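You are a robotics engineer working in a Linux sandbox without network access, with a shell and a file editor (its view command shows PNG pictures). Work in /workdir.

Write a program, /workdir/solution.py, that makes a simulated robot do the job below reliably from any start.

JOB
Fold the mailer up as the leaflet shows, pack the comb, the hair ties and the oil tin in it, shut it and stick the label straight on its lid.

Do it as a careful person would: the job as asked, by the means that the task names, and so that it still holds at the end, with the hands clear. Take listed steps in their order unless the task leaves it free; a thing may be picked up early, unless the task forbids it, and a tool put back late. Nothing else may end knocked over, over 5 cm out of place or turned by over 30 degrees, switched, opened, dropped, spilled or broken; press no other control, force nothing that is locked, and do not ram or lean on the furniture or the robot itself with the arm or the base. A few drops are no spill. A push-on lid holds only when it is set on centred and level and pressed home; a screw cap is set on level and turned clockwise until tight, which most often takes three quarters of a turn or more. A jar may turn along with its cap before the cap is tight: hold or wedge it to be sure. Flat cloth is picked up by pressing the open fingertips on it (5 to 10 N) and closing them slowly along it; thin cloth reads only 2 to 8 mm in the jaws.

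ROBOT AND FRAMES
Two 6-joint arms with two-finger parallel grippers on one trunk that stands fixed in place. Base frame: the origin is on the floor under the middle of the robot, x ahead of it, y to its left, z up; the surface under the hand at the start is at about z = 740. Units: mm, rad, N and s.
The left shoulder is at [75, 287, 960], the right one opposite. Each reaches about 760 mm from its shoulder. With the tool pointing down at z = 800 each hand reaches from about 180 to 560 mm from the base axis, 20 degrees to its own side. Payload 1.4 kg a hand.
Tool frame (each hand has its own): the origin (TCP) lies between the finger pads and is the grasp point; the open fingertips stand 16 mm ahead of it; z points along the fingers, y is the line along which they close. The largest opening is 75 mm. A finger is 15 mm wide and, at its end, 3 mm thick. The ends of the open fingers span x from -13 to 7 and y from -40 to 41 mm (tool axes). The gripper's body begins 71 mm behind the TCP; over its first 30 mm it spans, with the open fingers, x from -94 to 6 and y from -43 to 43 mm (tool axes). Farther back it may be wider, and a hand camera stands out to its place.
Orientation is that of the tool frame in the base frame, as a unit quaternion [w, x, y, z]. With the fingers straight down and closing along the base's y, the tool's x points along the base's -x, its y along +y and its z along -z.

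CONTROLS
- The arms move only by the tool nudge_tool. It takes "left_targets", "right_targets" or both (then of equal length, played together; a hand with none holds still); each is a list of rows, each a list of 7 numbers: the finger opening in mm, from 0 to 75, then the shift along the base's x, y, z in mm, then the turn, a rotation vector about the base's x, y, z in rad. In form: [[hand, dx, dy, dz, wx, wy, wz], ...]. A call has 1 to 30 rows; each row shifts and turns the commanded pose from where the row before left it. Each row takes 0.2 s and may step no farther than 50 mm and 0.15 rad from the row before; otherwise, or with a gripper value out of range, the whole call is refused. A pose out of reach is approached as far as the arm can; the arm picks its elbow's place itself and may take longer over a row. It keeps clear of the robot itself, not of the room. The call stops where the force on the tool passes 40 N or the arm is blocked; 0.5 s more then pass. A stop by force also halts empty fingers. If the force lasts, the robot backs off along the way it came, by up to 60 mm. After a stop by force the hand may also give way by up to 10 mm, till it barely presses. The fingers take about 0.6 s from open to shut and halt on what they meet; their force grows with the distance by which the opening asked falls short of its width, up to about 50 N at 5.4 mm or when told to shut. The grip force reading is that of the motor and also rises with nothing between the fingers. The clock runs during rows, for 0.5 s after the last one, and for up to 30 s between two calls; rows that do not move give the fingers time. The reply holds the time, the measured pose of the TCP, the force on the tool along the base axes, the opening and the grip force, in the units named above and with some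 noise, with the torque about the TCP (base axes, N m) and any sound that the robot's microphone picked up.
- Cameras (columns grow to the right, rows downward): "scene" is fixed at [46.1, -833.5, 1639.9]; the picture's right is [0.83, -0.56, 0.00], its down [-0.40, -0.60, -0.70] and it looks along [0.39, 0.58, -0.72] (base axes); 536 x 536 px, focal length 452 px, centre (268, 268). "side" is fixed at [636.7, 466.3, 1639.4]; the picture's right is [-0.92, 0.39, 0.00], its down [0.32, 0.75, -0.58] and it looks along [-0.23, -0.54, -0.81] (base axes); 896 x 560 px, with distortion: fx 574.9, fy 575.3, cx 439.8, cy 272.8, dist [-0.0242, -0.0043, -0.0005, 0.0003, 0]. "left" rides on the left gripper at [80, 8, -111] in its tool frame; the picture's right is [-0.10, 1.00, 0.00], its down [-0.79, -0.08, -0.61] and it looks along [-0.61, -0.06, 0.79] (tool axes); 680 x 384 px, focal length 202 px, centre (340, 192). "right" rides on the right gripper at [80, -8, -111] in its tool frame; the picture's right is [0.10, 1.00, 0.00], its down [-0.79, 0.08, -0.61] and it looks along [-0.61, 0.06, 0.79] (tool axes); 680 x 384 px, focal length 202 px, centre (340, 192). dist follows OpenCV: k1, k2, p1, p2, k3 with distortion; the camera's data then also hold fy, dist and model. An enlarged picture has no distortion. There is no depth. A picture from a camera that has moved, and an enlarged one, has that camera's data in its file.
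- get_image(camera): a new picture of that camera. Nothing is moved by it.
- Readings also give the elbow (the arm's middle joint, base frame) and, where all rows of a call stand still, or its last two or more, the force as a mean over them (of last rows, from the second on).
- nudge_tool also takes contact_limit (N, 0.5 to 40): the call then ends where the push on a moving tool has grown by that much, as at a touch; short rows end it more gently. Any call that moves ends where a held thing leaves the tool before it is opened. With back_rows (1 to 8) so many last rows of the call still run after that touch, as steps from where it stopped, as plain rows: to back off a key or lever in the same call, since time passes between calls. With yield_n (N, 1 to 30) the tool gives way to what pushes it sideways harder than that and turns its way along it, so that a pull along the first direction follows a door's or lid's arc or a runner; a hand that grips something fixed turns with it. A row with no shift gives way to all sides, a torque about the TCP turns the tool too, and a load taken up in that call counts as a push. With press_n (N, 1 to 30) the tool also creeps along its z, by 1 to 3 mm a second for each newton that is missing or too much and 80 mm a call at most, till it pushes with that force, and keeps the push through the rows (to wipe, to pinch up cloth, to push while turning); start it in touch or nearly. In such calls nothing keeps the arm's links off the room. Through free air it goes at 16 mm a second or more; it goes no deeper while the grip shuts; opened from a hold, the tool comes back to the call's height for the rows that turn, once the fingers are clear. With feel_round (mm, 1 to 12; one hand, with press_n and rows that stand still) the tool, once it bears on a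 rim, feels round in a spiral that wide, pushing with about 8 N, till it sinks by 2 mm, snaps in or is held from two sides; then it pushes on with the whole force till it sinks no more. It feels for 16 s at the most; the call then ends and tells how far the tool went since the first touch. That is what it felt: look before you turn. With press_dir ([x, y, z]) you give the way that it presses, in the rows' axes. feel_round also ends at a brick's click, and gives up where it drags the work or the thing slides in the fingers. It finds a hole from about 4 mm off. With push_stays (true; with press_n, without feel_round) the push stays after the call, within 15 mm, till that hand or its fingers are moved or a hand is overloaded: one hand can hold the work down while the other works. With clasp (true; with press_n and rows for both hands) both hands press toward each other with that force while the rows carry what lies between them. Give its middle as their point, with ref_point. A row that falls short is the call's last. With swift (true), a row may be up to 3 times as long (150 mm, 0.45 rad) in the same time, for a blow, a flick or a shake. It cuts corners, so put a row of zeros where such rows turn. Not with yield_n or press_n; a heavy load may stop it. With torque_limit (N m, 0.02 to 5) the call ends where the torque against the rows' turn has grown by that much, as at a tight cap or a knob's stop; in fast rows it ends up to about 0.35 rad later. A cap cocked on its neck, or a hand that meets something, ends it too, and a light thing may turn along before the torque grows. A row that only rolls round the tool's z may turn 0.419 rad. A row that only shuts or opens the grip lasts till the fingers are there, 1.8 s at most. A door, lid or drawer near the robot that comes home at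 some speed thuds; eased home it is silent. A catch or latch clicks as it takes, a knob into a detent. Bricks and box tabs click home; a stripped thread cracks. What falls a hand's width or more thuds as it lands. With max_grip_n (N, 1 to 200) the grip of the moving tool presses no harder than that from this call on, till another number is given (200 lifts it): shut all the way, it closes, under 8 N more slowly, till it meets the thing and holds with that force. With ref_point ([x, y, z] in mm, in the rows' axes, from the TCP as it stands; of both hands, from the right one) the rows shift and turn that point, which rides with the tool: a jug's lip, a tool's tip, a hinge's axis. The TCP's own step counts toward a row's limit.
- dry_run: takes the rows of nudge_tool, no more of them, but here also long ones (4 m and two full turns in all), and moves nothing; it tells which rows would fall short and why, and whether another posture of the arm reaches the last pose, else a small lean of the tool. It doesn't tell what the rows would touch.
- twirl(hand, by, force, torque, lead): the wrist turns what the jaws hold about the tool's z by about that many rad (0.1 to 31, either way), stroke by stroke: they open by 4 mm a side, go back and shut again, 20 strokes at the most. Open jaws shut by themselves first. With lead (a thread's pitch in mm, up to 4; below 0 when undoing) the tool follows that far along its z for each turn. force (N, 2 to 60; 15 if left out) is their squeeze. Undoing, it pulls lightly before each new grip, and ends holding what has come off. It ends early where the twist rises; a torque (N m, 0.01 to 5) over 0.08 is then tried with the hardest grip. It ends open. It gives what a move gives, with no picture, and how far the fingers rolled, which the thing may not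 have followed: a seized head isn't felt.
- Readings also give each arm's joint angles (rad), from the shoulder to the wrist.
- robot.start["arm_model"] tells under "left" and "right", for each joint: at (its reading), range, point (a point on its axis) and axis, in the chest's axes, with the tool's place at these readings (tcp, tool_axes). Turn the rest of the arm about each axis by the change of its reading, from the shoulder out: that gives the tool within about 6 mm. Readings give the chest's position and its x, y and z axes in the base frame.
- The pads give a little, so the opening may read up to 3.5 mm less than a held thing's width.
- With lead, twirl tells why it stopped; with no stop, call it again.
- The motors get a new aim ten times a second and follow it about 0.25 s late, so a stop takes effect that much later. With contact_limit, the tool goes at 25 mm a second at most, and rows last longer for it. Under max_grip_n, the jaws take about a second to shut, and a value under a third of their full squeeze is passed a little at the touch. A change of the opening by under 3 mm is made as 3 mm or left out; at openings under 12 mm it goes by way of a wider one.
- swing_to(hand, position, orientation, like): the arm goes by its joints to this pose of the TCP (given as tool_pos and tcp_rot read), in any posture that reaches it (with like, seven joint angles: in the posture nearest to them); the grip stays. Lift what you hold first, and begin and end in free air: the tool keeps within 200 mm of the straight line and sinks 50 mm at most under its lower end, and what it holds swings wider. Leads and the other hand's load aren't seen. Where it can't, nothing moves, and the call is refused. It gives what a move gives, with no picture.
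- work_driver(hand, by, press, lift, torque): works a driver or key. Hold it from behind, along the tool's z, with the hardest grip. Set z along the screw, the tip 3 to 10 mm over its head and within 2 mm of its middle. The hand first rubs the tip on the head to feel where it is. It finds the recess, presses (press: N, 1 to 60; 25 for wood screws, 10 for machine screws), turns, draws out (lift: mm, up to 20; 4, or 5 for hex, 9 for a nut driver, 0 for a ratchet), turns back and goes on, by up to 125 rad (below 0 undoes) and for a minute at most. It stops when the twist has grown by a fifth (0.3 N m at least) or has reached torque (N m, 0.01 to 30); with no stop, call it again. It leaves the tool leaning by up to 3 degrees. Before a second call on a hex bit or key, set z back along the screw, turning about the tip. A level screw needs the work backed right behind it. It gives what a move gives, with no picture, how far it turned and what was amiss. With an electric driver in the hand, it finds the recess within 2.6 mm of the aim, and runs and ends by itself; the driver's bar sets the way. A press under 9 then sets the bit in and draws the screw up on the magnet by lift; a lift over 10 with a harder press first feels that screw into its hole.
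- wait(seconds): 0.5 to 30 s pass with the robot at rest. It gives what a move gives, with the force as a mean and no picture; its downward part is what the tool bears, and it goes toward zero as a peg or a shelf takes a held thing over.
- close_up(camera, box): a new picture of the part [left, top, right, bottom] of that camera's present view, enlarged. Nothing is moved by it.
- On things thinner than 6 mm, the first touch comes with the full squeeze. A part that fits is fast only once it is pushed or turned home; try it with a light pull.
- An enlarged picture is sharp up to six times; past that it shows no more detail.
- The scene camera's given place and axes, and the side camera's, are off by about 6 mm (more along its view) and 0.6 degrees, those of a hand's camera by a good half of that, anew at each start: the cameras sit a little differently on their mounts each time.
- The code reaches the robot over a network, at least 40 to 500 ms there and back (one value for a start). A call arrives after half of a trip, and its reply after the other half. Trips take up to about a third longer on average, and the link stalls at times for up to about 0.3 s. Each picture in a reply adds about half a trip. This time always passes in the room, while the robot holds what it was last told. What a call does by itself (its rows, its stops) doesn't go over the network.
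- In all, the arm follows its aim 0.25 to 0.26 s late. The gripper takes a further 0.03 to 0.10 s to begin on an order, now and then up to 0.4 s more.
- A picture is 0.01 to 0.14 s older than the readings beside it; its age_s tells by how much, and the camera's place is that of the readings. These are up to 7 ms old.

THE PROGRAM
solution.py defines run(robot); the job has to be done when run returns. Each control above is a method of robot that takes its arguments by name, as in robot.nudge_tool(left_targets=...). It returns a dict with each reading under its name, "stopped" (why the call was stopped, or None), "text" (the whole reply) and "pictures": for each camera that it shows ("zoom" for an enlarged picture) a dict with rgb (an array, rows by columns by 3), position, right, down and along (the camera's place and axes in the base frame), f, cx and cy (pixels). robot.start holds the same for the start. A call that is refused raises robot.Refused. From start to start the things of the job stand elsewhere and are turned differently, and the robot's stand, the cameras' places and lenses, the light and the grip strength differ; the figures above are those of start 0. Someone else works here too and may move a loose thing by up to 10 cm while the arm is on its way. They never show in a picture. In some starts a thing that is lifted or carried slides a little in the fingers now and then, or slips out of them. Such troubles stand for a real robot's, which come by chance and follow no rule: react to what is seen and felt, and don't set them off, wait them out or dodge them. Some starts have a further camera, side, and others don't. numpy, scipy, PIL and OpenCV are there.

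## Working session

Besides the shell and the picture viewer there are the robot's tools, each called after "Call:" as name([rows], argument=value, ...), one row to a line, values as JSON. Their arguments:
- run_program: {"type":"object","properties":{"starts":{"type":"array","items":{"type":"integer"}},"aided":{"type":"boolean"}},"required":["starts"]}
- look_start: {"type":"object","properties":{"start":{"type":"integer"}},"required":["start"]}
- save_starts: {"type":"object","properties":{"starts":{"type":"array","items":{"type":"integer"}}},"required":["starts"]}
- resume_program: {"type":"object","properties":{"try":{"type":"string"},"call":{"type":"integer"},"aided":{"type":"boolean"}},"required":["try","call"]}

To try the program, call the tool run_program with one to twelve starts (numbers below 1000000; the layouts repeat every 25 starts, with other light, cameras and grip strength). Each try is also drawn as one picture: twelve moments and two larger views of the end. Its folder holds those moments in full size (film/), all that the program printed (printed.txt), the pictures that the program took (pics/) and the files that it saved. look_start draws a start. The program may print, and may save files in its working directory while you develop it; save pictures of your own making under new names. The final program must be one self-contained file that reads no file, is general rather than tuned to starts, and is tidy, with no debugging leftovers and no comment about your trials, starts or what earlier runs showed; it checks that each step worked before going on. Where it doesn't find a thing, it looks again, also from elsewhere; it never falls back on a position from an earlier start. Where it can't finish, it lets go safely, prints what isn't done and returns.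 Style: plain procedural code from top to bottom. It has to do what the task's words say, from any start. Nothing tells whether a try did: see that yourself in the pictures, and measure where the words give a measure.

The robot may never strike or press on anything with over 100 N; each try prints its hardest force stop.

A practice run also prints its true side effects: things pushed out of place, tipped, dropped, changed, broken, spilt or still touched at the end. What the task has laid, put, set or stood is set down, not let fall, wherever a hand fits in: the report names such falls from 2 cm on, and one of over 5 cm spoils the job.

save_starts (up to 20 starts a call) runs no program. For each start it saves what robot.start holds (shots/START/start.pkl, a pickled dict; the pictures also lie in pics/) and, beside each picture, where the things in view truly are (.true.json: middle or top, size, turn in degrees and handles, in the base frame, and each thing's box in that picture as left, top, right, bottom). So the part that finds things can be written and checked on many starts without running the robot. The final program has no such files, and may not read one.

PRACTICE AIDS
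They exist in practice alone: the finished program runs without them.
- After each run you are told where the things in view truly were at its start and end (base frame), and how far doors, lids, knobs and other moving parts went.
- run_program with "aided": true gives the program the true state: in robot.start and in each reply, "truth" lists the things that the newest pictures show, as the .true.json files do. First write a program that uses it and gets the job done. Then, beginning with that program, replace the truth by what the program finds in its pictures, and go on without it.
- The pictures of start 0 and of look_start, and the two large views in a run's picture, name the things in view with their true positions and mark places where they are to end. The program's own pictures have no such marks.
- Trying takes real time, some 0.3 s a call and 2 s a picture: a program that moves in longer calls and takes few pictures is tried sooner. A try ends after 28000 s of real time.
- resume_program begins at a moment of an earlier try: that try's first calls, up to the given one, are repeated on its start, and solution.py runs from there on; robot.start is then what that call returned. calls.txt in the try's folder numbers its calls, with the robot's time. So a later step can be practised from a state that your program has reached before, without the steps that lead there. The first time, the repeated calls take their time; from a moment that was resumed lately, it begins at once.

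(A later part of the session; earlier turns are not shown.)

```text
truly, at the start (base frame, mm): mailer middle [250.0, -3.0, 741.0], turned -86.0 degrees; comb middle [478.0, 421.0, 748.0], turned 42.0 degrees; mailer inside top [254.0, -3.0, 743.0], turned -86.0 degrees; hair ties middle [452.0, 268.0, 748.0], turned -3.0 degrees; oil tin middle [627.0, 221.0, 749.0], turned -142.0 degrees; label middle [502.0, -307.0, 815.0], turned -88.0 degrees; mailer left wall top middle [239.0, 164.0, 741.0], turned to 0.0 degrees (shut 90.0, open 0.0); mailer right outer wall middle [259.0, -134.0, 741.0], turned to -0.0 degrees (shut 90.0, open 0.0); mailer left inner wall middle [236.0, 199.0, 741.0], turned to 0.0 degrees (shut 90.0, open 0.0); mailer left back ear middle [332.0, 124.0, 741.0], turned to 0.0 degrees (shut 90.0, open 0.0); mailer left outer wall middle [241.0, 128.0, 741.0], turned to -0.0 degrees (shut 90.0, open 0.0); mailer back wall middle [341.0, 3.0, 741.0], turned to -0.0 degrees (shut 90.0, open 0.0); mailer right back ear middle [348.0, -118.0, 741.0], turned to 0.0 degrees (shut 90.0, open 0.0); mailer right wall top middle [262.0, -169.0, 741.0], turned to 0.0 degrees (shut 90.0, open 0.0); mailer front wall middle [159.0, -9.0, 741.0], turned to 0.0 degrees (shut 90.0, open 0.0); mailer right front ear middle [168.0, -130.0, 741.0], turned to -0.0 degrees (shut 90.0, open 0.0)
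truly, at the end (base frame, mm): mailer middle [397.0, -28.0, 741.0], turned -55.0 degrees; comb middle [427.0, -7.0, 751.0], turned -55.0 degrees; mailer inside top [401.0, -26.0, 743.0], turned -55.0 degrees; hair ties middle [400.0, -58.0, 751.0], turned -54.0 degrees; oil tin middle [359.0, 1.0, 752.0], turned 160.0 degrees; label middle [405.0, -45.0, 806.0], turned -57.0 degrees; mailer right front ear middle [424.0, -125.0, 773.0], turned to 89.5 degrees (shut 90.0, open 0.0); mailer right wall top middle [451.0, -106.0, 806.0], turned to 93.2 degrees (shut 90.0, open 0.0); mailer front wall middle [348.0, -62.0, 774.0], turned to 89.3 degrees (shut 90.0, open 0.0); mailer tuck flap middle [351.0, -60.0, 773.0], turned to 88.4 degrees (shut 90.0, open 0.0); mailer right outer wall middle [453.0, -109.0, 774.0], turned to 89.6 degrees (shut 90.0, open 0.0); mailer right lid wing middle [446.0, -98.0, 780.0], turned to 94.4 degrees (shut 90.0, open 0.0); mailer right inner wall middle [449.0, -103.0, 774.0], turned to 86.1 degrees (shut 90.0, open 0.0); label feeder middle [545.0, -306.0, 777.0], turned -88.0 degrees; mailer left wall top middle [343.0, 50.0, 807.0], turned to 84.4 degrees (shut 90.0, open 0.0); mailer left back ear middle [370.0, 68.0, 772.0], turned to 89.5 degrees (shut 90.0, open 0.0)
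truly, parts that move: mailer left wall top turns from 90 (shut) to 0 (open) degrees: 0 at the start, -0.1 to 99.1 on the way, 84.4 at the end; mailer right outer wall turns from 90 (shut) to 0 (open) degrees: -0 at the start, -0.1 to 90.4 on the way, 89.6 at the end; mailer left inner wall turns from 90 (shut) to 0 (open) degrees: 0 at the start, 0 to 108 on the way, 94.9 at the end; mailer left back ear turns from 90 (shut) to 0 (open) degrees: 0 at the start, -27.8 to 148.7 on the way, 89.5 at the end; mailer left outer wall turns from 90 (shut) to 0 (open) degrees: -0 at the start, -0 to 90.4 on the way, 89.6 at the end; mailer back wall turns from 90 (shut) to 0 (open) degrees: -0 at the start, -0 to 148 on the way, 91.1 at the end; mailer right back ear turns from 90 (shut) to 0 (open) degrees: 0 at the start, -27.8 to 147 on the way, 89.5 at the end; mailer right wall top turns from 90 (shut) to 0 (open) degrees: 0 at the start, 0 to 99.5 on the way, 93.2 at the end

start 418: the program ran to its end; ended at 1412 s after 856 calls; force stops 1, the hardest at 40 N; side effects: none; picture: runs/089_start418/film.png
truly, at the start (base frame, mm): mailer middle [262.0, -7.0, 741.0], turned -96.0 degrees; comb middle [428.0, 242.0, 748.0], turned 99.0 degrees; mailer inside top [266.0, -8.0, 743.0], turned -96.0 degrees; hair ties middle [537.0, 376.0, 748.0], turned 158.0 degrees; oil tin middle [629.0, 63.0, 749.0], turned 169.0 degrees; label middle [468.0, -241.0, 815.0], turned -98.0 degrees; mailer left wall top middle [279.0, 159.0, 741.0], turned to 0.0 degrees (shut 90.0, open 0.0); mailer left outer wall middle [275.0, 123.0, 741.0], turned to -0.0 degrees (shut 90.0, open 0.0); mailer left inner wall middle [282.0, 194.0, 741.0], turned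 to 0.0 degrees (shut 90.0, open 0.0); mailer left back ear middle [364.0, 104.0, 741.0], turned to 0.0 degrees (shut 90.0, open 0.0); mailer left front ear middle [184.0, 123.0, 741.0], turned to -0.0 degrees (shut 90.0, open 0.0); mailer left lid wing middle [454.0, 84.0, 741.0], turned to 0.0 degrees (shut 90.0, open 0.0); mailer back wall middle [353.0, -17.0, 741.0], turned to -0.0 degrees (shut 90.0, open 0.0); mailer front wall middle [171.0, 2.0, 741.0], turned to -0.0 degrees (shut 90.0, open 0.0); label feeder middle [510.0, -247.0, 777.0], turned -98.0 degrees; mailer lid middle [442.0, -26.0, 741.0], turned to -0.0 degrees (shut 90.0, open 0.0)
truly, at the end (base frame, mm): mailer middle [392.0, -24.0, 741.0], turned -55.0 degrees; comb middle [418.0, 2.0, 751.0], turned 125.0 degrees; mailer inside top [395.0, -22.0, 743.0], turned -55.0 degrees; hair ties middle [391.0, -53.0, 751.0], turned 125.0 degrees; oil tin middle [348.0, 7.0, 752.0], turned 124.0 degrees; label middle [399.0, -42.0, 806.0], turned -56.0 degrees; mailer right front ear middle [419.0, -121.0, 773.0], turned to 89.5 degrees (shut 90.0, open 0.0); mailer right wall top middle [446.0, -102.0, 806.0], turned to 93.2 degrees (shut 90.0, open 0.0); label feeder middle [510.0, -247.0, 777.0], turned -98.0 degrees; mailer front wall middle [343.0, -58.0, 774.0], turned to 89.2 degrees (shut 90.0, open 0.0); mailer tuck flap middle [345.0, -56.0, 773.0], turned to 88.5 degrees (shut 90.0, open 0.0); mailer right outer wall middle [448.0, -105.0, 774.0], turned to 89.6 degrees (shut 90.0, open 0.0); mailer right lid wing middle [441.0, -94.0, 780.0], turned to 93.8 degrees (shut 90.0, open 0.0); mailer right inner wall middle [444.0, -99.0, 774.0], turned to 86.2 degrees (shut 90.0, open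 0.0); mailer left wall top middle [337.0, 54.0, 807.0], turned to 83.5 degrees (shut 90.0, open 0.0); mailer left back ear middle [363.0, 72.0, 772.0], turned to 89.5 degrees (shut 90.0, open 0.0)
truly, parts that move: mailer left wall top turns from 90 (shut) to 0 (open) degrees: 0 at the start, -0.1 to 99.8 on the way, 83.5 at the end; mailer left outer wall turns from 90 (shut) to 0 (open) degrees: -0 at the start, -0 to 90.4 on the way, 89.6 at the end; mailer left inner wall turns from 90 (shut) to 0 (open) degrees: 0 at the start, 0 to 109 on the way, 95.8 at the end; mailer left back ear turns from 90 (shut) to 0 (open) degrees: 0 at the start, -28.7 to 147.5 on the way, 89.5 at the end; mailer left front ear turns from 90 (shut) to 0 (open) degrees: -0 at the start, -33.1 to 152.1 on the way, 89.5 at the end; mailer left lid wing turns from 90 (shut) to 0 (open) degrees: 0 at the start, -4.4 to 157.6 on the way, 92.7 at the end; mailer back wall turns from 90 (shut) to 0 (open) degrees: -0 at the start, -0.4 to 148.4 on the way, 91.2 at the end; mailer front wall turns from 90 (shut) to 0 (open) degrees: -0 at the start, -0 to 149.6 on the way, 89.2 at the end

start 419: the program ran to its end; ended at 1502 s after 878 calls; force stops 1, the hardest at 40 N; side effects: none; picture: runs/089_start419/film.png
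truly, at the start (base frame, mm): mailer middle [327.0, -105.0, 741.0], turned -90.0 degrees; comb middle [544.0, 324.0, 748.0], turned -63.0 degrees; mailer inside top [331.0, -105.0, 743.0], turned -90.0 degrees; hair ties middle [359.0, 296.0, 748.0], turned 179.0 degrees; oil tin middle [495.0, 170.0, 749.0], turned -13.0 degrees; label middle [491.0, -329.0, 815.0], turned -103.0 degrees; mailer front wall middle [236.0, -106.0, 741.0], turned to 0.0 degrees (shut 90.0, open 0.0); mailer back wall middle [419.0, -105.0, 741.0], turned to -0.0 degrees (shut 90.0, open 0.0); mailer left outer wall middle [327.0, 26.0, 741.0], turned to -0.0 degrees (shut 90.0, open 0.0); mailer left front ear middle [237.0, 15.0, 741.0], turned to -0.0 degrees (shut 90.0, open 0.0); mailer right outer wall middle [328.0, -236.0, 741.0], turned to -0.0 degrees (shut 90.0, open 0.0); mailer left back ear middle [417.0, 16.0, 741.0], turned to 0.0 degrees (shut 90.0, open 0.0); mailer right front ear middle [238.0, -227.0, 741.0], turned to -0.0 degrees (shut 90.0, open 0.0); mailer left wall top middle [327.0, 61.0, 741.0], turned to 0.0 degrees (shut 90.0, open 0.0); mailer right back ear middle [418.0, -226.0, 741.0], turned to 0.0 degrees (shut 90.0, open 0.0); mailer right wall top middle [328.0, -272.0, 741.0], turned to 0.0 degrees (shut 90.0, open 0.0)
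truly, at the end (base frame, mm): mailer middle [388.0, -44.0, 741.0], turned -56.0 degrees; comb middle [417.0, -21.0, 751.0], turned -56.0 degrees; mailer inside top [392.0, -42.0, 743.0], turned -56.0 degrees; hair ties middle [392.0, -76.0, 751.0], turned 123.0 degrees; oil tin middle [351.0, -16.0, 752.0], turned -65.0 degrees; label middle [396.0, -61.0, 806.0], turned -56.0 degrees; mailer right front ear middle [414.0, -142.0, 773.0], turned to 89.5 degrees (shut 90.0, open 0.0); mailer right wall top middle [441.0, -123.0, 806.0], turned to 94.1 degrees (shut 90.0, open 0.0); mailer front wall middle [339.0, -77.0, 774.0], turned to 89.3 degrees (shut 90.0, open 0.0); mailer tuck flap middle [342.0, -76.0, 773.0], turned to 88.4 degrees (shut 90.0, open 0.0); mailer right lid wing middle [436.0, -114.0, 780.0], turned to 94.7 degrees (shut 90.0, open 0.0); mailer right outer wall middle [443.0, -126.0, 774.0], turned to 89.6 degrees (shut 90.0, open 0.0); mailer right inner wall middle [439.0, -120.0, 774.0], turned to 85.2 degrees (shut 90.0, open 0.0); label feeder middle [533.0, -338.0, 777.0], turned -103.0 degrees; mailer lid middle [389.0, -44.0, 804.0], turned to 91.2 degrees (shut 90.0, open 0.0); mailer left wall top middle [335.0, 35.0, 806.0], turned to 92.0 degrees (shut 90.0, open 0.0)
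truly, parts that move: mailer front wall turns from 90 (shut) to 0 (open) degrees: 0 at the start, 0 to 148.9 on the way, 89.3 at the end; mailer back wall turns from 90 (shut) to 0 (open) degrees: -0 at the start, -0.7 to 147.8 on the way, 91.1 at the end; mailer left outer wall turns from 90 (shut) to 0 (open) degrees: -0 at the start, -0 to 90.4 on the way, 89.6 at the end; mailer left front ear turns from 90 (shut) to 0 (open) degrees: -0 at the start, -30 to 153 on the way, 89.5 at the end; mailer right outer wall turns from 90 (shut) to 0 (open) degrees: -0 at the start, -0 to 90.4 on the way, 89.6 at the end; mailer left back ear turns from 90 (shut) to 0 (open) degrees: 0 at the start, -27.8 to 148.1 on the way, 89.5 at the end; mailer right front ear turns from 90 (shut) to 0 (open) degrees: -0 at the start, -30 to 153.8 on the way, 89.5 at the end; mailer left wall top turns from 90 (shut) to 0 (open) degrees: 0 at the start, -0.1 to 99.7 on the way, 92 at the end

start 420: the program ran to its end; ended at 1592 s after 887 calls; force stops 0; side effects: none; picture: runs/089_start420/film.png
truly, at the start (base frame, mm): mailer middle [285.0, -35.0, 741.0], turned -71.0 degrees; comb middle [654.0, 158.0, 748.0], turned 17.0 degrees; mailer inside top [288.0, -34.0, 743.0], turned -71.0 degrees; hair ties middle [397.0, 272.0, 748.0], turned -109.0 degrees; oil tin middle [494.0, 217.0, 749.0], turned 150.0 degrees; label middle [554.0, -376.0, 815.0], turned -77.0 degrees; mailer left back ear middle [329.0, 109.0, 741.0], turned to 0.0 degrees (shut 90.0, open 0.0); mailer right outer wall middle [328.0, -159.0, 741.0], turned to -0.0 degrees (shut 90.0, open 0.0); mailer left wall top middle [229.0, 122.0, 741.0], turned to 0.0 degrees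 (shut 90.0, open 0.0); mailer left outer wall middle [241.0, 88.0, 741.0], turned to -0.0 degrees (shut 90.0, open 0.0); mailer left inner wall middle [217.0, 155.0, 741.0], turned to 0.0 degrees (shut 90.0, open 0.0); mailer right back ear middle [410.0, -119.0, 741.0], turned to 0.0 degrees (shut 90.0, open 0.0); mailer right wall top middle [340.0, -193.0, 741.0], turned to 0.0 degrees (shut 90.0, open 0.0); mailer back wall middle [371.0, -5.0, 741.0], turned to -0.0 degrees (shut 90.0, open 0.0); mailer left lid wing middle [419.0, 130.0, 741.0], turned to 0.0 degrees (shut 90.0, open 0.0); mailer right front ear middle [240.0, -180.0, 741.0], turned to -0.0 degrees (shut 90.0, open 0.0)
truly, at the end (base frame, mm): mailer middle [398.0, -29.0, 741.0], turned -55.0 degrees; comb middle [430.0, -9.0, 751.0], turned -55.0 degrees; mailer inside top [402.0, -27.0, 743.0], turned -55.0 degrees; hair ties middle [404.0, -61.0, 751.0], turned 125.0 degrees; oil tin middle [362.0, -3.0, 752.0], turned 94.0 degrees; label middle [406.0, -46.0, 806.0], turned -56.0 degrees; mailer right front ear middle [426.0, -126.0, 773.0], turned to 89.5 degrees (shut 90.0, open 0.0); mailer right wall top middle [453.0, -107.0, 806.0], turned to 93.9 degrees (shut 90.0, open 0.0); mailer front wall middle [350.0, -63.0, 774.0], turned to 89.2 degrees (shut 90.0, open 0.0); mailer tuck flap middle [352.0, -61.0, 773.0], turned to 88.5 degrees (shut 90.0, open 0.0); mailer right outer wall middle [455.0, -110.0, 774.0], turned to 89.6 degrees (shut 90.0, open 0.0); mailer right lid wing middle [448.0, -98.0, 780.0], turned to 95.4 degrees (shut 90.0, open 0.0); mailer right inner wall middle [451.0, -104.0, 774.0], turned to 85.5 degrees (shut 90.0, open 0.0); mailer left wall top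 middle [344.0, 49.0, 807.0], turned to 85.1 degrees (shut 90.0, open 0.0); mailer lid middle [399.0, -29.0, 804.0], turned to 91.1 degrees (shut 90.0, open 0.0); mailer left back ear middle [370.0, 67.0, 772.0], turned to 89.5 degrees (shut 90.0, open 0.0)
truly, parts that move: mailer left back ear turns from 90 (shut) to 0 (open) degrees: 0 at the start, -26.8 to 148.9 on the way, 89.5 at the end; mailer right outer wall turns from 90 (shut) to 0 (open) degrees: -0 at the start, -0.1 to 90.4 on the way, 89.6 at the end; mailer left wall top turns from 90 (shut) to 0 (open) degrees: 0 at the start, 0 to 99.8 on the way, 85.1 at the end; mailer left outer wall turns from 90 (shut) to 0 (open) degrees: -0 at the start, -0 to 90.4 on the way, 89.6 at the end; mailer left inner wall turns from 90 (shut) to 0 (open) degrees: 0 at the start, 0 to 109.2 on the way, 94.3 at the end; mailer right back ear turns from 90 (shut) to 0 (open) degrees: 0 at the start, -26.8 to 147.9 on the way, 89.5 at the end; mailer right wall top turns from 90 (shut) to 0 (open) degrees: 0 at the start, 0 to 99.5 on the way, 93.9 at the end; mailer back wall turns from 90 (shut) to 0 (open) degrees: -0 at the start, -0.1 to 147.2 on the way, 91.2 at the end

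start 421: the program ran to its end; ended at 1894 s after 914 calls; force stops 1, the hardest at 40 N; side effects: none; picture: runs/089_start421/film.png
truly, at the start (base frame, mm): mailer middle [316.0, -50.0, 741.0], turned -116.0 degrees; comb middle [577.0, 112.0, 748.0], turned -125.0 degrees; mailer inside top [319.0, -51.0, 743.0], turned -116.0 degrees; hair ties middle [326.0, 265.0, 748.0], turned -70.0 degrees; oil tin middle [526.0, 315.0, 749.0], turned -68.0 degrees; label middle [344.0, -419.0, 815.0], turned -76.0 degrees; mailer back wall middle [398.0, -90.0, 741.0], turned to -0.0 degrees (shut 90.0, open 0.0); mailer right outer wall middle [258.0, -167.0, 741.0], turned to -0.0 degrees (shut 90.0, open 0.0); mailer right back ear middle [344.0, -198.0, 741.0], turned to 0.0 degrees (shut 90.0, open 0.0); mailer right wall top middle [243.0, -200.0, 741.0], turned to 0.0 degrees (shut 90.0, open 0.0); mailer front wall middle [234.0, -10.0, 741.0], turned to 0.0 degrees (shut 90.0, open 0.0); mailer right front ear middle [182.0, -119.0, 741.0], turned to -0.0 degrees (shut 90.0, open 0.0); mailer right inner wall middle [227.0, -231.0, 741.0], turned to 0.0 degrees (shut 90.0, open 0.0); mailer lid middle [479.0, -129.0, 741.0], turned to -0.0 degrees (shut 90.0, open 0.0); mailer right lid wing middle [430.0, -229.0, 741.0], turned to 0.0 degrees (shut 90.0, open 0.0); mailer left back ear middle [450.0, 20.0, 741.0], turned to 0.0 degrees (shut 90.0, open 0.0)
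truly, at the end (base frame, mm): mailer middle [394.0, -22.0, 741.0], turned -55.0 degrees; comb middle [420.0, 6.0, 751.0], turned 124.0 degrees; mailer inside top [398.0, -19.0, 743.0], turned -55.0 degrees; hair ties middle [399.0, -56.0, 751.0], turned -55.0 degrees; oil tin middle [356.0, 6.0, 752.0], turned -45.0 degrees; label middle [408.0, -47.0, 806.0], turned -55.0 degrees; label feeder middle [386.0, -408.0, 777.0], turned -76.0 degrees; mailer right front ear middle [422.0, -119.0, 773.0], turned to 89.5 degrees (shut 90.0, open 0.0); mailer right wall top middle [449.0, -100.0, 806.0], turned to 94.0 degrees (shut 90.0, open 0.0); mailer front wall middle [346.0, -56.0, 774.0], turned to 89.2 degrees (shut 90.0, open 0.0); mailer tuck flap middle [348.0, -54.0, 773.0], turned to 88.5 degrees (shut 90.0, open 0.0); mailer right lid wing middle [444.0, -91.0, 780.0], turned to 93.3 degrees (shut 90.0, open 0.0); mailer right outer wall middle [451.0, -102.0, 774.0], turned to 89.6 degrees (shut 90.0, open 0.0); mailer right inner wall middle [447.0, -96.0, 774.0], turned to 85.4 degrees (shut 90.0, open 0.0); mailer lid middle [395.0, -22.0, 804.0], turned to 91.1 degrees (shut 90.0, open 0.0); mailer left wall top middle [340.0, 56.0, 807.0], turned to 83.0 degrees (shut 90.0, open 0.0)
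truly, parts that move: mailer back wall turns from 90 (shut) to 0 (open) degrees: -0 at the start, -0.1 to 150.4 on the way, 91.2 at the end; mailer right outer wall turns from 90 (shut) to 0 (open) degrees: -0 at the start, -0 to 90.4 on the way, 89.6 at the end; mailer right back ear turns from 90 (shut) to 0 (open) degrees: 0 at the start, -38 to 145.9 on the way, 89.5 at the end; mailer right wall top turns from 90 (shut) to 0 (open) degrees: 0 at the start, -0.3 to 99.8 on the way, 94 at the end; mailer front wall turns from 90 (shut) to 0 (open) degrees: 0 at the start, 0 to 149.9 on the way, 89.2 at the end; mailer right front ear turns from 90 (shut) to 0 (open) degrees: -0 at the start, -34.4 to 151.2 on the way, 89.5 at the end; mailer right inner wall turns from 90 (shut) to 0 (open) degrees: 0 at the start, 0 to 103.5 on the way, 85.4 at the end; mailer lid turns from 90 (shut) to 0 (open) degrees: -0 at the start, -4.5 to 91.2 on the way, 91.1 at the end

start 424: the program ran to its end; ended at 1493 s after 949 calls; force stops 0; side effects: none; picture: runs/089_start424/film.png
truly, at the start (base frame, mm): mailer middle [494.0, 80.0, 741.0], turned 149.0 degrees; comb middle [629.0, 298.0, 748.0], turned 102.0 degrees; mailer inside top [492.0, 77.0, 743.0], turned 149.0 degrees; hair ties middle [372.0, 415.0, 748.0], turned 171.0 degrees; oil tin middle [713.0, 153.0, 749.0], turned -74.0 degrees; label middle [554.0, -303.0, 815.0], turned -91.0 degrees; mailer tuck flap middle [358.0, -150.0, 741.0], turned to -0.0 degrees (shut 90.0, open 0.0); mailer right lid wing middle [306.0, -20.0, 741.0], turned to 0.0 degrees (shut 90.0, open 0.0); mailer lid middle [402.0, -76.0, 741.0], turned to -0.0 degrees (shut 90.0, open 0.0);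 mailer right inner wall middle [320.0, 183.0, 741.0], turned to 0.0 degrees (shut 90.0, open 0.0); mailer right wall top middle [351.0, 165.0, 741.0], turned to 0.0 degrees (shut 90.0, open 0.0); mailer right front ear middle [436.0, 220.0, 741.0], turned to -0.0 degrees (shut 90.0, open 0.0); mailer right outer wall middle [381.0, 147.0, 741.0], turned to -0.0 degrees (shut 90.0, open 0.0); mailer back wall middle [448.0, 1.0, 741.0], turned to -0.0 degrees (shut 90.0, open 0.0); mailer right back ear middle [344.0, 64.0, 741.0], turned to 0.0 degrees (shut 90.0, open 0.0); mailer left lid wing middle [497.0, -133.0, 741.0], turned to 0.0 degrees (shut 90.0, open 0.0)
truly, at the end (base frame, mm): mailer middle [402.0, -45.0, 741.0], turned -57.0 degrees; comb middle [434.0, -29.0, 751.0], turned -57.0 degrees; mailer inside top [405.0, -43.0, 743.0], turned -57.0 degrees; hair ties middle [404.0, -78.0, 751.0], turned 123.0 degrees; oil tin middle [365.0, -19.0, 752.0], turned -132.0 degrees; label middle [411.0, -61.0, 806.0], turned -57.0 degrees; mailer right front ear middle [426.0, -143.0, 773.0], turned to 89.5 degrees (shut 90.0, open 0.0); mailer right wall top middle [453.0, -125.0, 806.0], turned to 94.1 degrees (shut 90.0, open 0.0); mailer front wall middle [352.0, -78.0, 774.0], turned to 89.3 degrees (shut 90.0, open 0.0); mailer tuck flap middle [354.0, -76.0, 773.0], turned to 88.4 degrees (shut 90.0, open 0.0); mailer right outer wall middle [455.0, -128.0, 774.0], turned to 89.6 degrees (shut 90.0, open 0.0); mailer right lid wing middle [449.0, -116.0, 780.0], turned to 94.7 degrees (shut 90.0, open 0.0); mailer right inner wall middle [451.0, -122.0, 774.0], turned to 85.2 degrees (shut 90.0, open 0.0); mailer lid middle [402.0, -45.0, 804.0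], turned to 91.2 degrees (shut 90.0, open 0.0); mailer left wall top middle [350.0, 35.0, 806.0], turned to 93.4 degrees (shut 90.0, open 0.0); mailer left back ear middle [377.0, 52.0, 772.0], turned to 89.5 degrees (shut 90.0, open 0.0)
truly, parts that move: mailer tuck flap turns from 90 (shut) to 0 (open) degrees: -0 at the start, -0 to 140.3 on the way, 88.4 at the end; mailer right lid wing turns from 90 (shut) to 0 (open) degrees: 0 at the start, -0.3 to 160.4 on the way, 94.7 at the end; mailer lid turns from 90 (shut) to 0 (open) degrees: -0 at the start, -4.4 to 91.3 on the way, 91.2 at the end; mailer right inner wall turns from 90 (shut) to 0 (open) degrees: 0 at the start, 0 to 108.3 on the way, 85.2 at the end; mailer right wall top turns from 90 (shut) to 0 (open) degrees: 0 at the start, -0.1 to 99 on the way, 94.1 at the end; mailer right front ear turns from 90 (shut) to 0 (open) degrees: -0 at the start, -28 to 154.2 on the way, 89.5 at the end; mailer right outer wall turns from 90 (shut) to 0 (open) degrees: -0 at the start, -0 to 90.4 on the way, 89.6 at the end; mailer back wall turns from 90 (shut) to 0 (open) degrees: -0 at the start, -0 to 147.3 on the way, 91.1 at the end
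```

```bash
cd /workdir; for d in runs/089_*; do echo "$d: $(cat $d/printed.txt | head -3)"; done; tail -130 runs/089_start406/calls.txt | awk '{printf "%s:%s:%s ", $1,$2,substr($4,1,1)}'; echo; ls runs/089_start406/pics | grep png | sort -n | tail -50 | tr '\n' ' '
```

```text
runs/089_start406: 
runs/089_start410: 
runs/089_start412: 
runs/089_start414: 
runs/089_start415: 
runs/089_start416: 
runs/089_start417: 
runs/089_start418: 
runs/089_start419: 
runs/089_start420: 
runs/089_start421: 
runs/089_start424: 
719:1290.3:c 720:1298.0:n 721:1298.9:n 722:1300.8:n 723:1304.8:n 724:1308.1:n 725:1311.0:n 726:1313.3:n 727:1318.1:w 728:1320.8:n 729:1323.9:n 730:1325.4:n 731:1327.9:n 732:1332.4:n 733:1334.4:n 734:1337.9:n 735:1341.1:n 736:1349.8:w 737:1351.1:n 738:1352.6:n 739:1359.2:n 740:1362.5:n 741:1362.7:c 742:1363.2:c 743:1363.6:c 744:1363.9:c 745:1364.7:c 746:1365.0:c 747:1365.3:c 748:1365.7:c 749:1371.6:n 750:1373.5:n 751:1374.9:n 752:1376.2:n 753:1377.9:n 754:1379.9:n 755:1382.6:n 756:1382.9:c 757:1383.3:c 758:1383.7:c 759:1384.0:c 760:1390.4:n 761:1390.7:c 762:1391.0:c 763:1391.3:c 764:1391.7:c 765:1396.3:n 766:1399.0:n 767:1400.4:n 768:1401.8:n 769:1403.2:n 770:1403.5:c 771:1403.8:c 772:1404.2:c 773:1404.5:c 774:1405.2:c 775:1408.5:n 776:1409.8:n 777:1411.2:n 778:1411.4:c 779:1411.8:c 780:1412.1:c 781:1412.4:c 782:1413.1:c 783:1415.7:n 784:1417.1:n 785:1418.5:n 786:1419.8:n 787:1421.1:n 788:1421.3:c 789:1421.7:c 790:1422.1:c 791:1422.4:c 792:1423.0:c 793:1425.5:n 794:1426.9:n 795:1428.2:n 796:1429.6:n 797:1429.8:c 798:1430.1:c 799:1430.5:c 800:1430.8:c 801:1431.5:c 802:1433.7:n 803:1435.8:n 804:1438.0:n 805:1440.2:n 806:1441.7:n 807:1444.5:n 808:1447.3:n 809:1448.2:n 810:1449.7:n 811:1453.7:n 812:1457.0:n 813:1457.3:c 814:1457.6:c 815:1458.0:c 816:1458.3:c 817:1462.2:n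 818:1462.5:c 819:1462.8:c 820:1463.2:c 821:1463.5:c 822:1466.9:n 823:1468.3:n 824:1470.4:n 825:1471.5:n 826:1473.7:n 827:1474.8:n 828:1476.9:n 829:1478.3:n 830:1480.4:n 831:1481.5:n 832:1483.7:n 833:1485.0:n 834:1487.1:n 835:1488.3:n 836:1490.4:n 837:1491.6:n 838:1492.5:n 839:1494.1:n 840:1497.4:n 841:1497.7:c 842:1498.1:c 843:1498.4:c 844:1498.7:c 845:1499.2:c 846:1499.6:c 847:1499.9:c 848:1500.2:c 
803_zoom.png 804_zoom.png 805_zoom.png 806_zoom.png 807_zoom.png 808_zoom.png 816_zoom.png 817_zoom.png 818_zoom.png 819_zoom.png 821_zoom.png 822_zoom.png 823_zoom.png 824_zoom.png 830_zoom.png 831_zoom.png 832_zoom.png 833_zoom.png 834_zoom.png 838_zoom.png 839_zoom.png 840_zoom.png 841_zoom.png 842_zoom.png 849_zoom.png 850_zoom.png 851_zoom.png 852_zoom.png 853_zoom.png 858_zoom.png 859_zoom.png 860_zoom.png 861_zoom.png 862_zoom.png 874_zoom.png 875_zoom.png 876_zoom.png 877_zoom.png 879_zoom.png 880_zoom.png 881_zoom.png 882_zoom.png 903_zoom.png 904_zoom.png 905_zoom.png 906_zoom.png 907_zoom.png 908_zoom.png 909_zoom.png 910_zoom.png 
```

View /workdir/runs/089_start406/film.png

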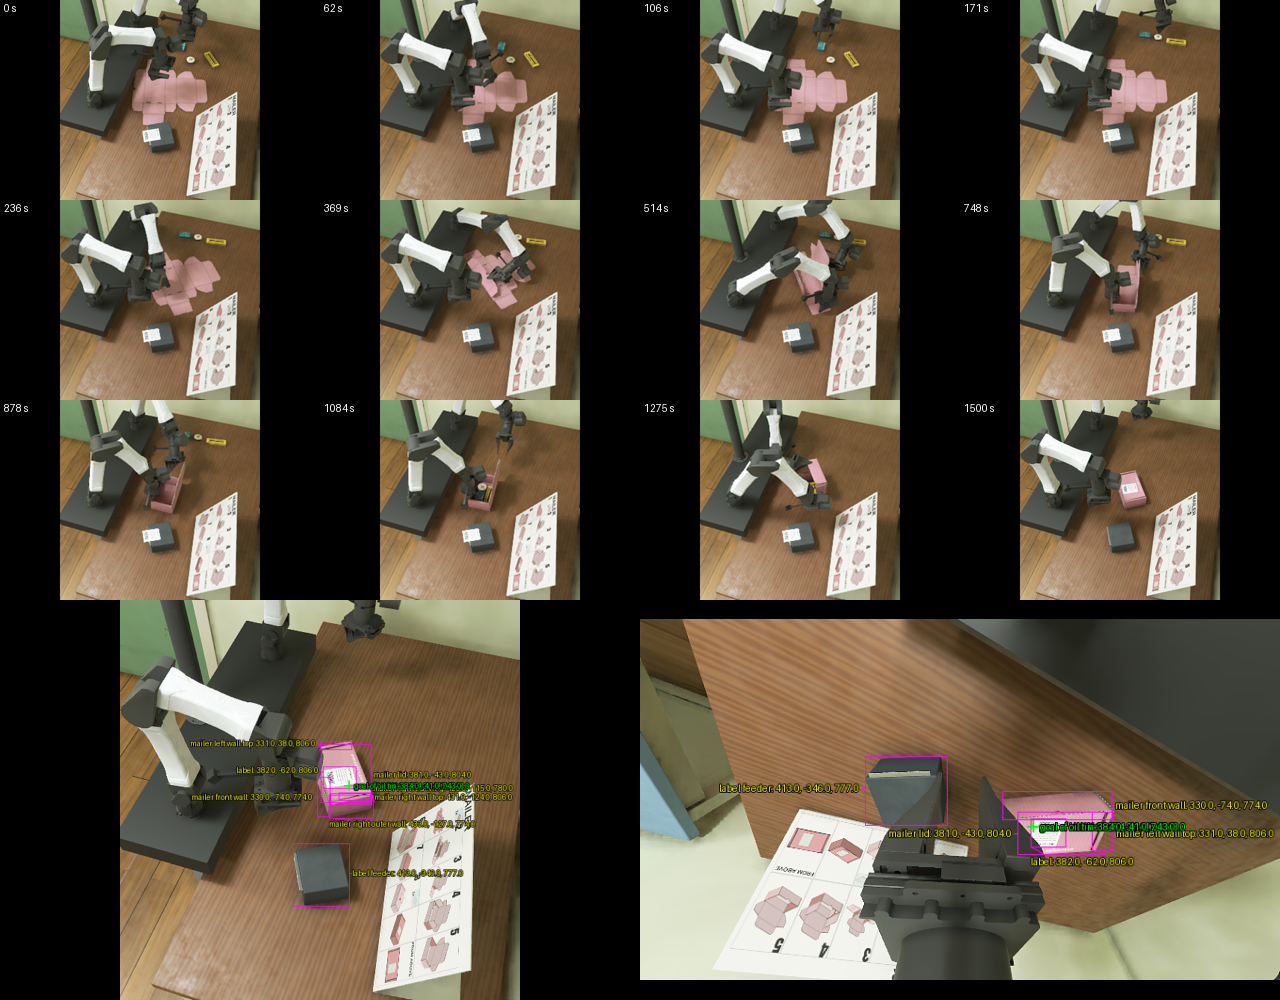

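```bash
cd /workdir; cmp solution.py old/final_089.py && echo same; wc -l solution.py dev/*.py; ls runs | tail -20
```

```text
same
  2850 solution.py
    55 dev/box.py
    22 dev/cal.py
     2 dev/cal22.py
    57 dev/dbg.py
     1 dev/exp.py
    39 dev/goods.py
   115 dev/j1.py
   234 dev/j2.py
   100 dev/j3.py
    68 dev/j4.py
    51 dev/kin.py
    32 dev/main.py
   239 dev/mot.py
   112 dev/see.py
   151 dev/vis.py
  4128 total
088_start304
088_start305
088_start307
088_start308
088_start309
088_start313
088_start322
088_start323
089_start406
089_start410
089_start412
089_start414
089_start415
089_start416
089_start417
089_start418
089_start419
089_start420
089_start421
089_start424
```

```bash
cd /workdir; cat dev/j4.py
```

```text
def pale_edge(shot,F,span):
    """How plainly a picture shows something pale to end near this span of the frame's x axis, and by how many degrees that edge is turned."""
    turn,shift,x=np.meshgrid(np.arange(-16,16.1,.25),np.arange(-14,14,.25),np.linspace(*span,23),indexing='ij')
    def paleness(out):
        points=pt(F,np.stack([x,shift+x*np.tan(np.radians(turn))+out,0*x],-1).reshape(len(x),-1,3))
        rgb=sample(shot['rgb'],project(shot,points)[0]).reshape(*x.shape,3)
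        return np.clip(rgb[...,1]/(rgb[...,0]+1),.6,1.05)
    step=(paleness(-.6)-paleness(.6)).mean(-1)
    return step.max(),np.average(turn[...,0],weights=np.maximum(step-0.85*step.max(),1e-12))
def label_roll(F):
    """By how many degrees the label in the right hand dips toward its free side. That hand's camera sees it edge on."""
    shot=snap('right',F[:3,3],70); plain,roll=pale_edge(shot,F@T(Rx(-90),(0,-40,0)),(2,26)) if shot else (0,0); say('ROLL',plain*100,float(roll))
    return roll*(plain>0.11)
def see_label(F):
    """How far the label is shifted within the plane of the frame F, where it is expected, and turned as seen from above; or None."""
    middle=station(500,0,0); flat=middle@T(None,(0,0,SIZES['label'][2]))@np.linalg.inv(F); shots=snaps(F[:3,3],70)
    seen=[patch for shot in shots for patch in blobs(dict(shot,C=flat@shot['C']),'label') if offset(middle,patch[1])[0]<30]
    misfit,G=min(seen,key=lambda patch:patch[0],default=(99,None)); saw_label(F,seen)
    shift=G[:3,3]-middle[:3,3] if misfit<16 else np.zeros(3); far_end=T(Rz(heading(F[:3,0])),pt(F,(shift[0],40,0)))
    edges={shot['name']:pale_edge(shot,far_end,(-22,22)) for shot in shots}; say('EDGES',{n:np.round(e,2).tolist() for n,e in edges.items()})
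    plain,turn=edges['left'] if edges.get('left',(0,))[0]>0.14 else max(edges.values())
    if plain>0.14: return shift,turn
    if misfit<16: return shift,heading(G[:3,0])%180-90
def at_label(L,az,tilt,back=0,up=0,w=0):
    """The pinch on the label's free end in the feeder, from this azimuth."""
    return hand(L,A(-19*toward(az)[0],-24,75+up)-toward(az)*back,lean(az,tilt),toward(az-90 if az<100 else az+90),w)
def with_label(F,az,w=0,back=0):
    """The same pinch, with the label flat between the jaws in the frame F."""
    return hand(F,A(-19*toward(az)[0],-24,0)-toward(az)*back,toward(az),toward(az-90 if az<100 else az+90),w)
def label_place(B): return B@T(None,(20,-3,66))
def over_lid(B,up,bow=34):
    """The label's frame when it slopes down to its place on the lid, its far edge so high over that."""
    return label_place(B)@T(None,(0,40,up))@T(Rx(-bow))@T(None,(0,-64,0))@T(Rx(bow-34))@T(None,(0,24,0))
def peel():
    """Takes the label off the feeder with the right hand. Gives the azimuth of the pinch."""
    for _ in range(4):
        withdraw('right'); find_feeder(S['label']); L=S['label']
        ways=[(az,tilt) for tilt in (57,48,64,40) for az in (50,70,90,130,110)]
        side=next((side for side in ways if reachable('right',at_label(L,*side),at_label(L,*side,30),at_label(L,*side,0,90))),None)
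        insist(side,'the label is out of reach'); say('peel',side)
        swing(2,right=at_label(L,*side,30,5,34)); move(8,2,right=at_label(L,*side,w=34)); trim('right'); grip('right',0,200,3); rep('pinch label','right')
        move(5,1,right=at_label(L,*side,3,20)); move(8,1,right=at_label(L,*side,0,90))
        left=spot(snaps(pt(L,(0,0,75)),90),'label',L)
        if left is None or offset(L,left)[0]>20: return side[0]
    raise RuntimeError('the label will not come off the feeder')
def lay_label():
    """Fetches the label, lines it up over the lid, sets its far edge down, has the left hand press that, and lets it fall flat."""
    az=peel(); ARM['right']['load']=[(0,0,45,35)]; swing(right=with_label(over_lid(S['B'],60),az)); ARM['right']['load']=[]
    B=look(); L=label_place(B); slip=T(Rz(-3.5),(3,0,0))
    def held(up,bow=34,w=0,back=0): return with_label(over_lid(B,up,bow)@np.linalg.inv(slip),az,w,back)
    def tip(z,force=0): return hand(L,(0,32,z),lean(-15,20),toward(150),push=(0,0,-force))
    swing(3,left=hand(L,(-30,45,130),lean(-5,22),toward(160),75)); seen=False
    for _ in range(4):
        move(8,2,right=[held(35),held(12)]); trim('right'); F=over_lid(B,12); sight=see_label(F)
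        if sight is None: continue
        seen=True; shift,turn=sight; roll=label_roll(F); slip=slip@T(Rz((turn-roll*F[2,1])/F[2,2])@Ry(roll),shift)
        if np.linalg.norm(shift)<2.5 and abs(turn)<1.2 and abs(roll)<2: break
    insist(seen,'the label is not in the hand'); bow=np.clip(24-np.degrees(slip[2,0]),24,34)
    move(3,2,right=[held(0),held(0,bow)]); label_truth('laid')
    swing(left=tip(50)); move(8,1,left=tip(8)); move(2,2,left=[tip(2),tip(1,3)]); label_truth('pressed')
    grip('right',12,200,2); move(4,2,right=held(0,bow,12,30)); label_truth('out'); move(10,1,right=held(50,bow,12,70)); lift_off('left'); withdraw(*HANDS)
def press_label():
    """Presses the label down all along, and checks that it lies straight."""
    def dab(y,z,force=0): return hand(label_place(S['B']),(0,y,z),lean(90,15),toward(-90),32,push=(0,0,-force))
    look(); swing(2,right=dab(35,40)); look()
    for y in range(35,-36,-10): move(5,1,right=[dab(y,8),dab(y,1),dab(y,0,8)]); move(5,0,right=dab(y,8))
    lift_off('right'); withdraw('right'); peer('left',label_place(S['B'])[:3,3],0); sight=see_label(label_place(look())); label_truth('end')
    insist(sight and abs(sight[1])<6,'the label is not seen to lie straight on the lid')
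```

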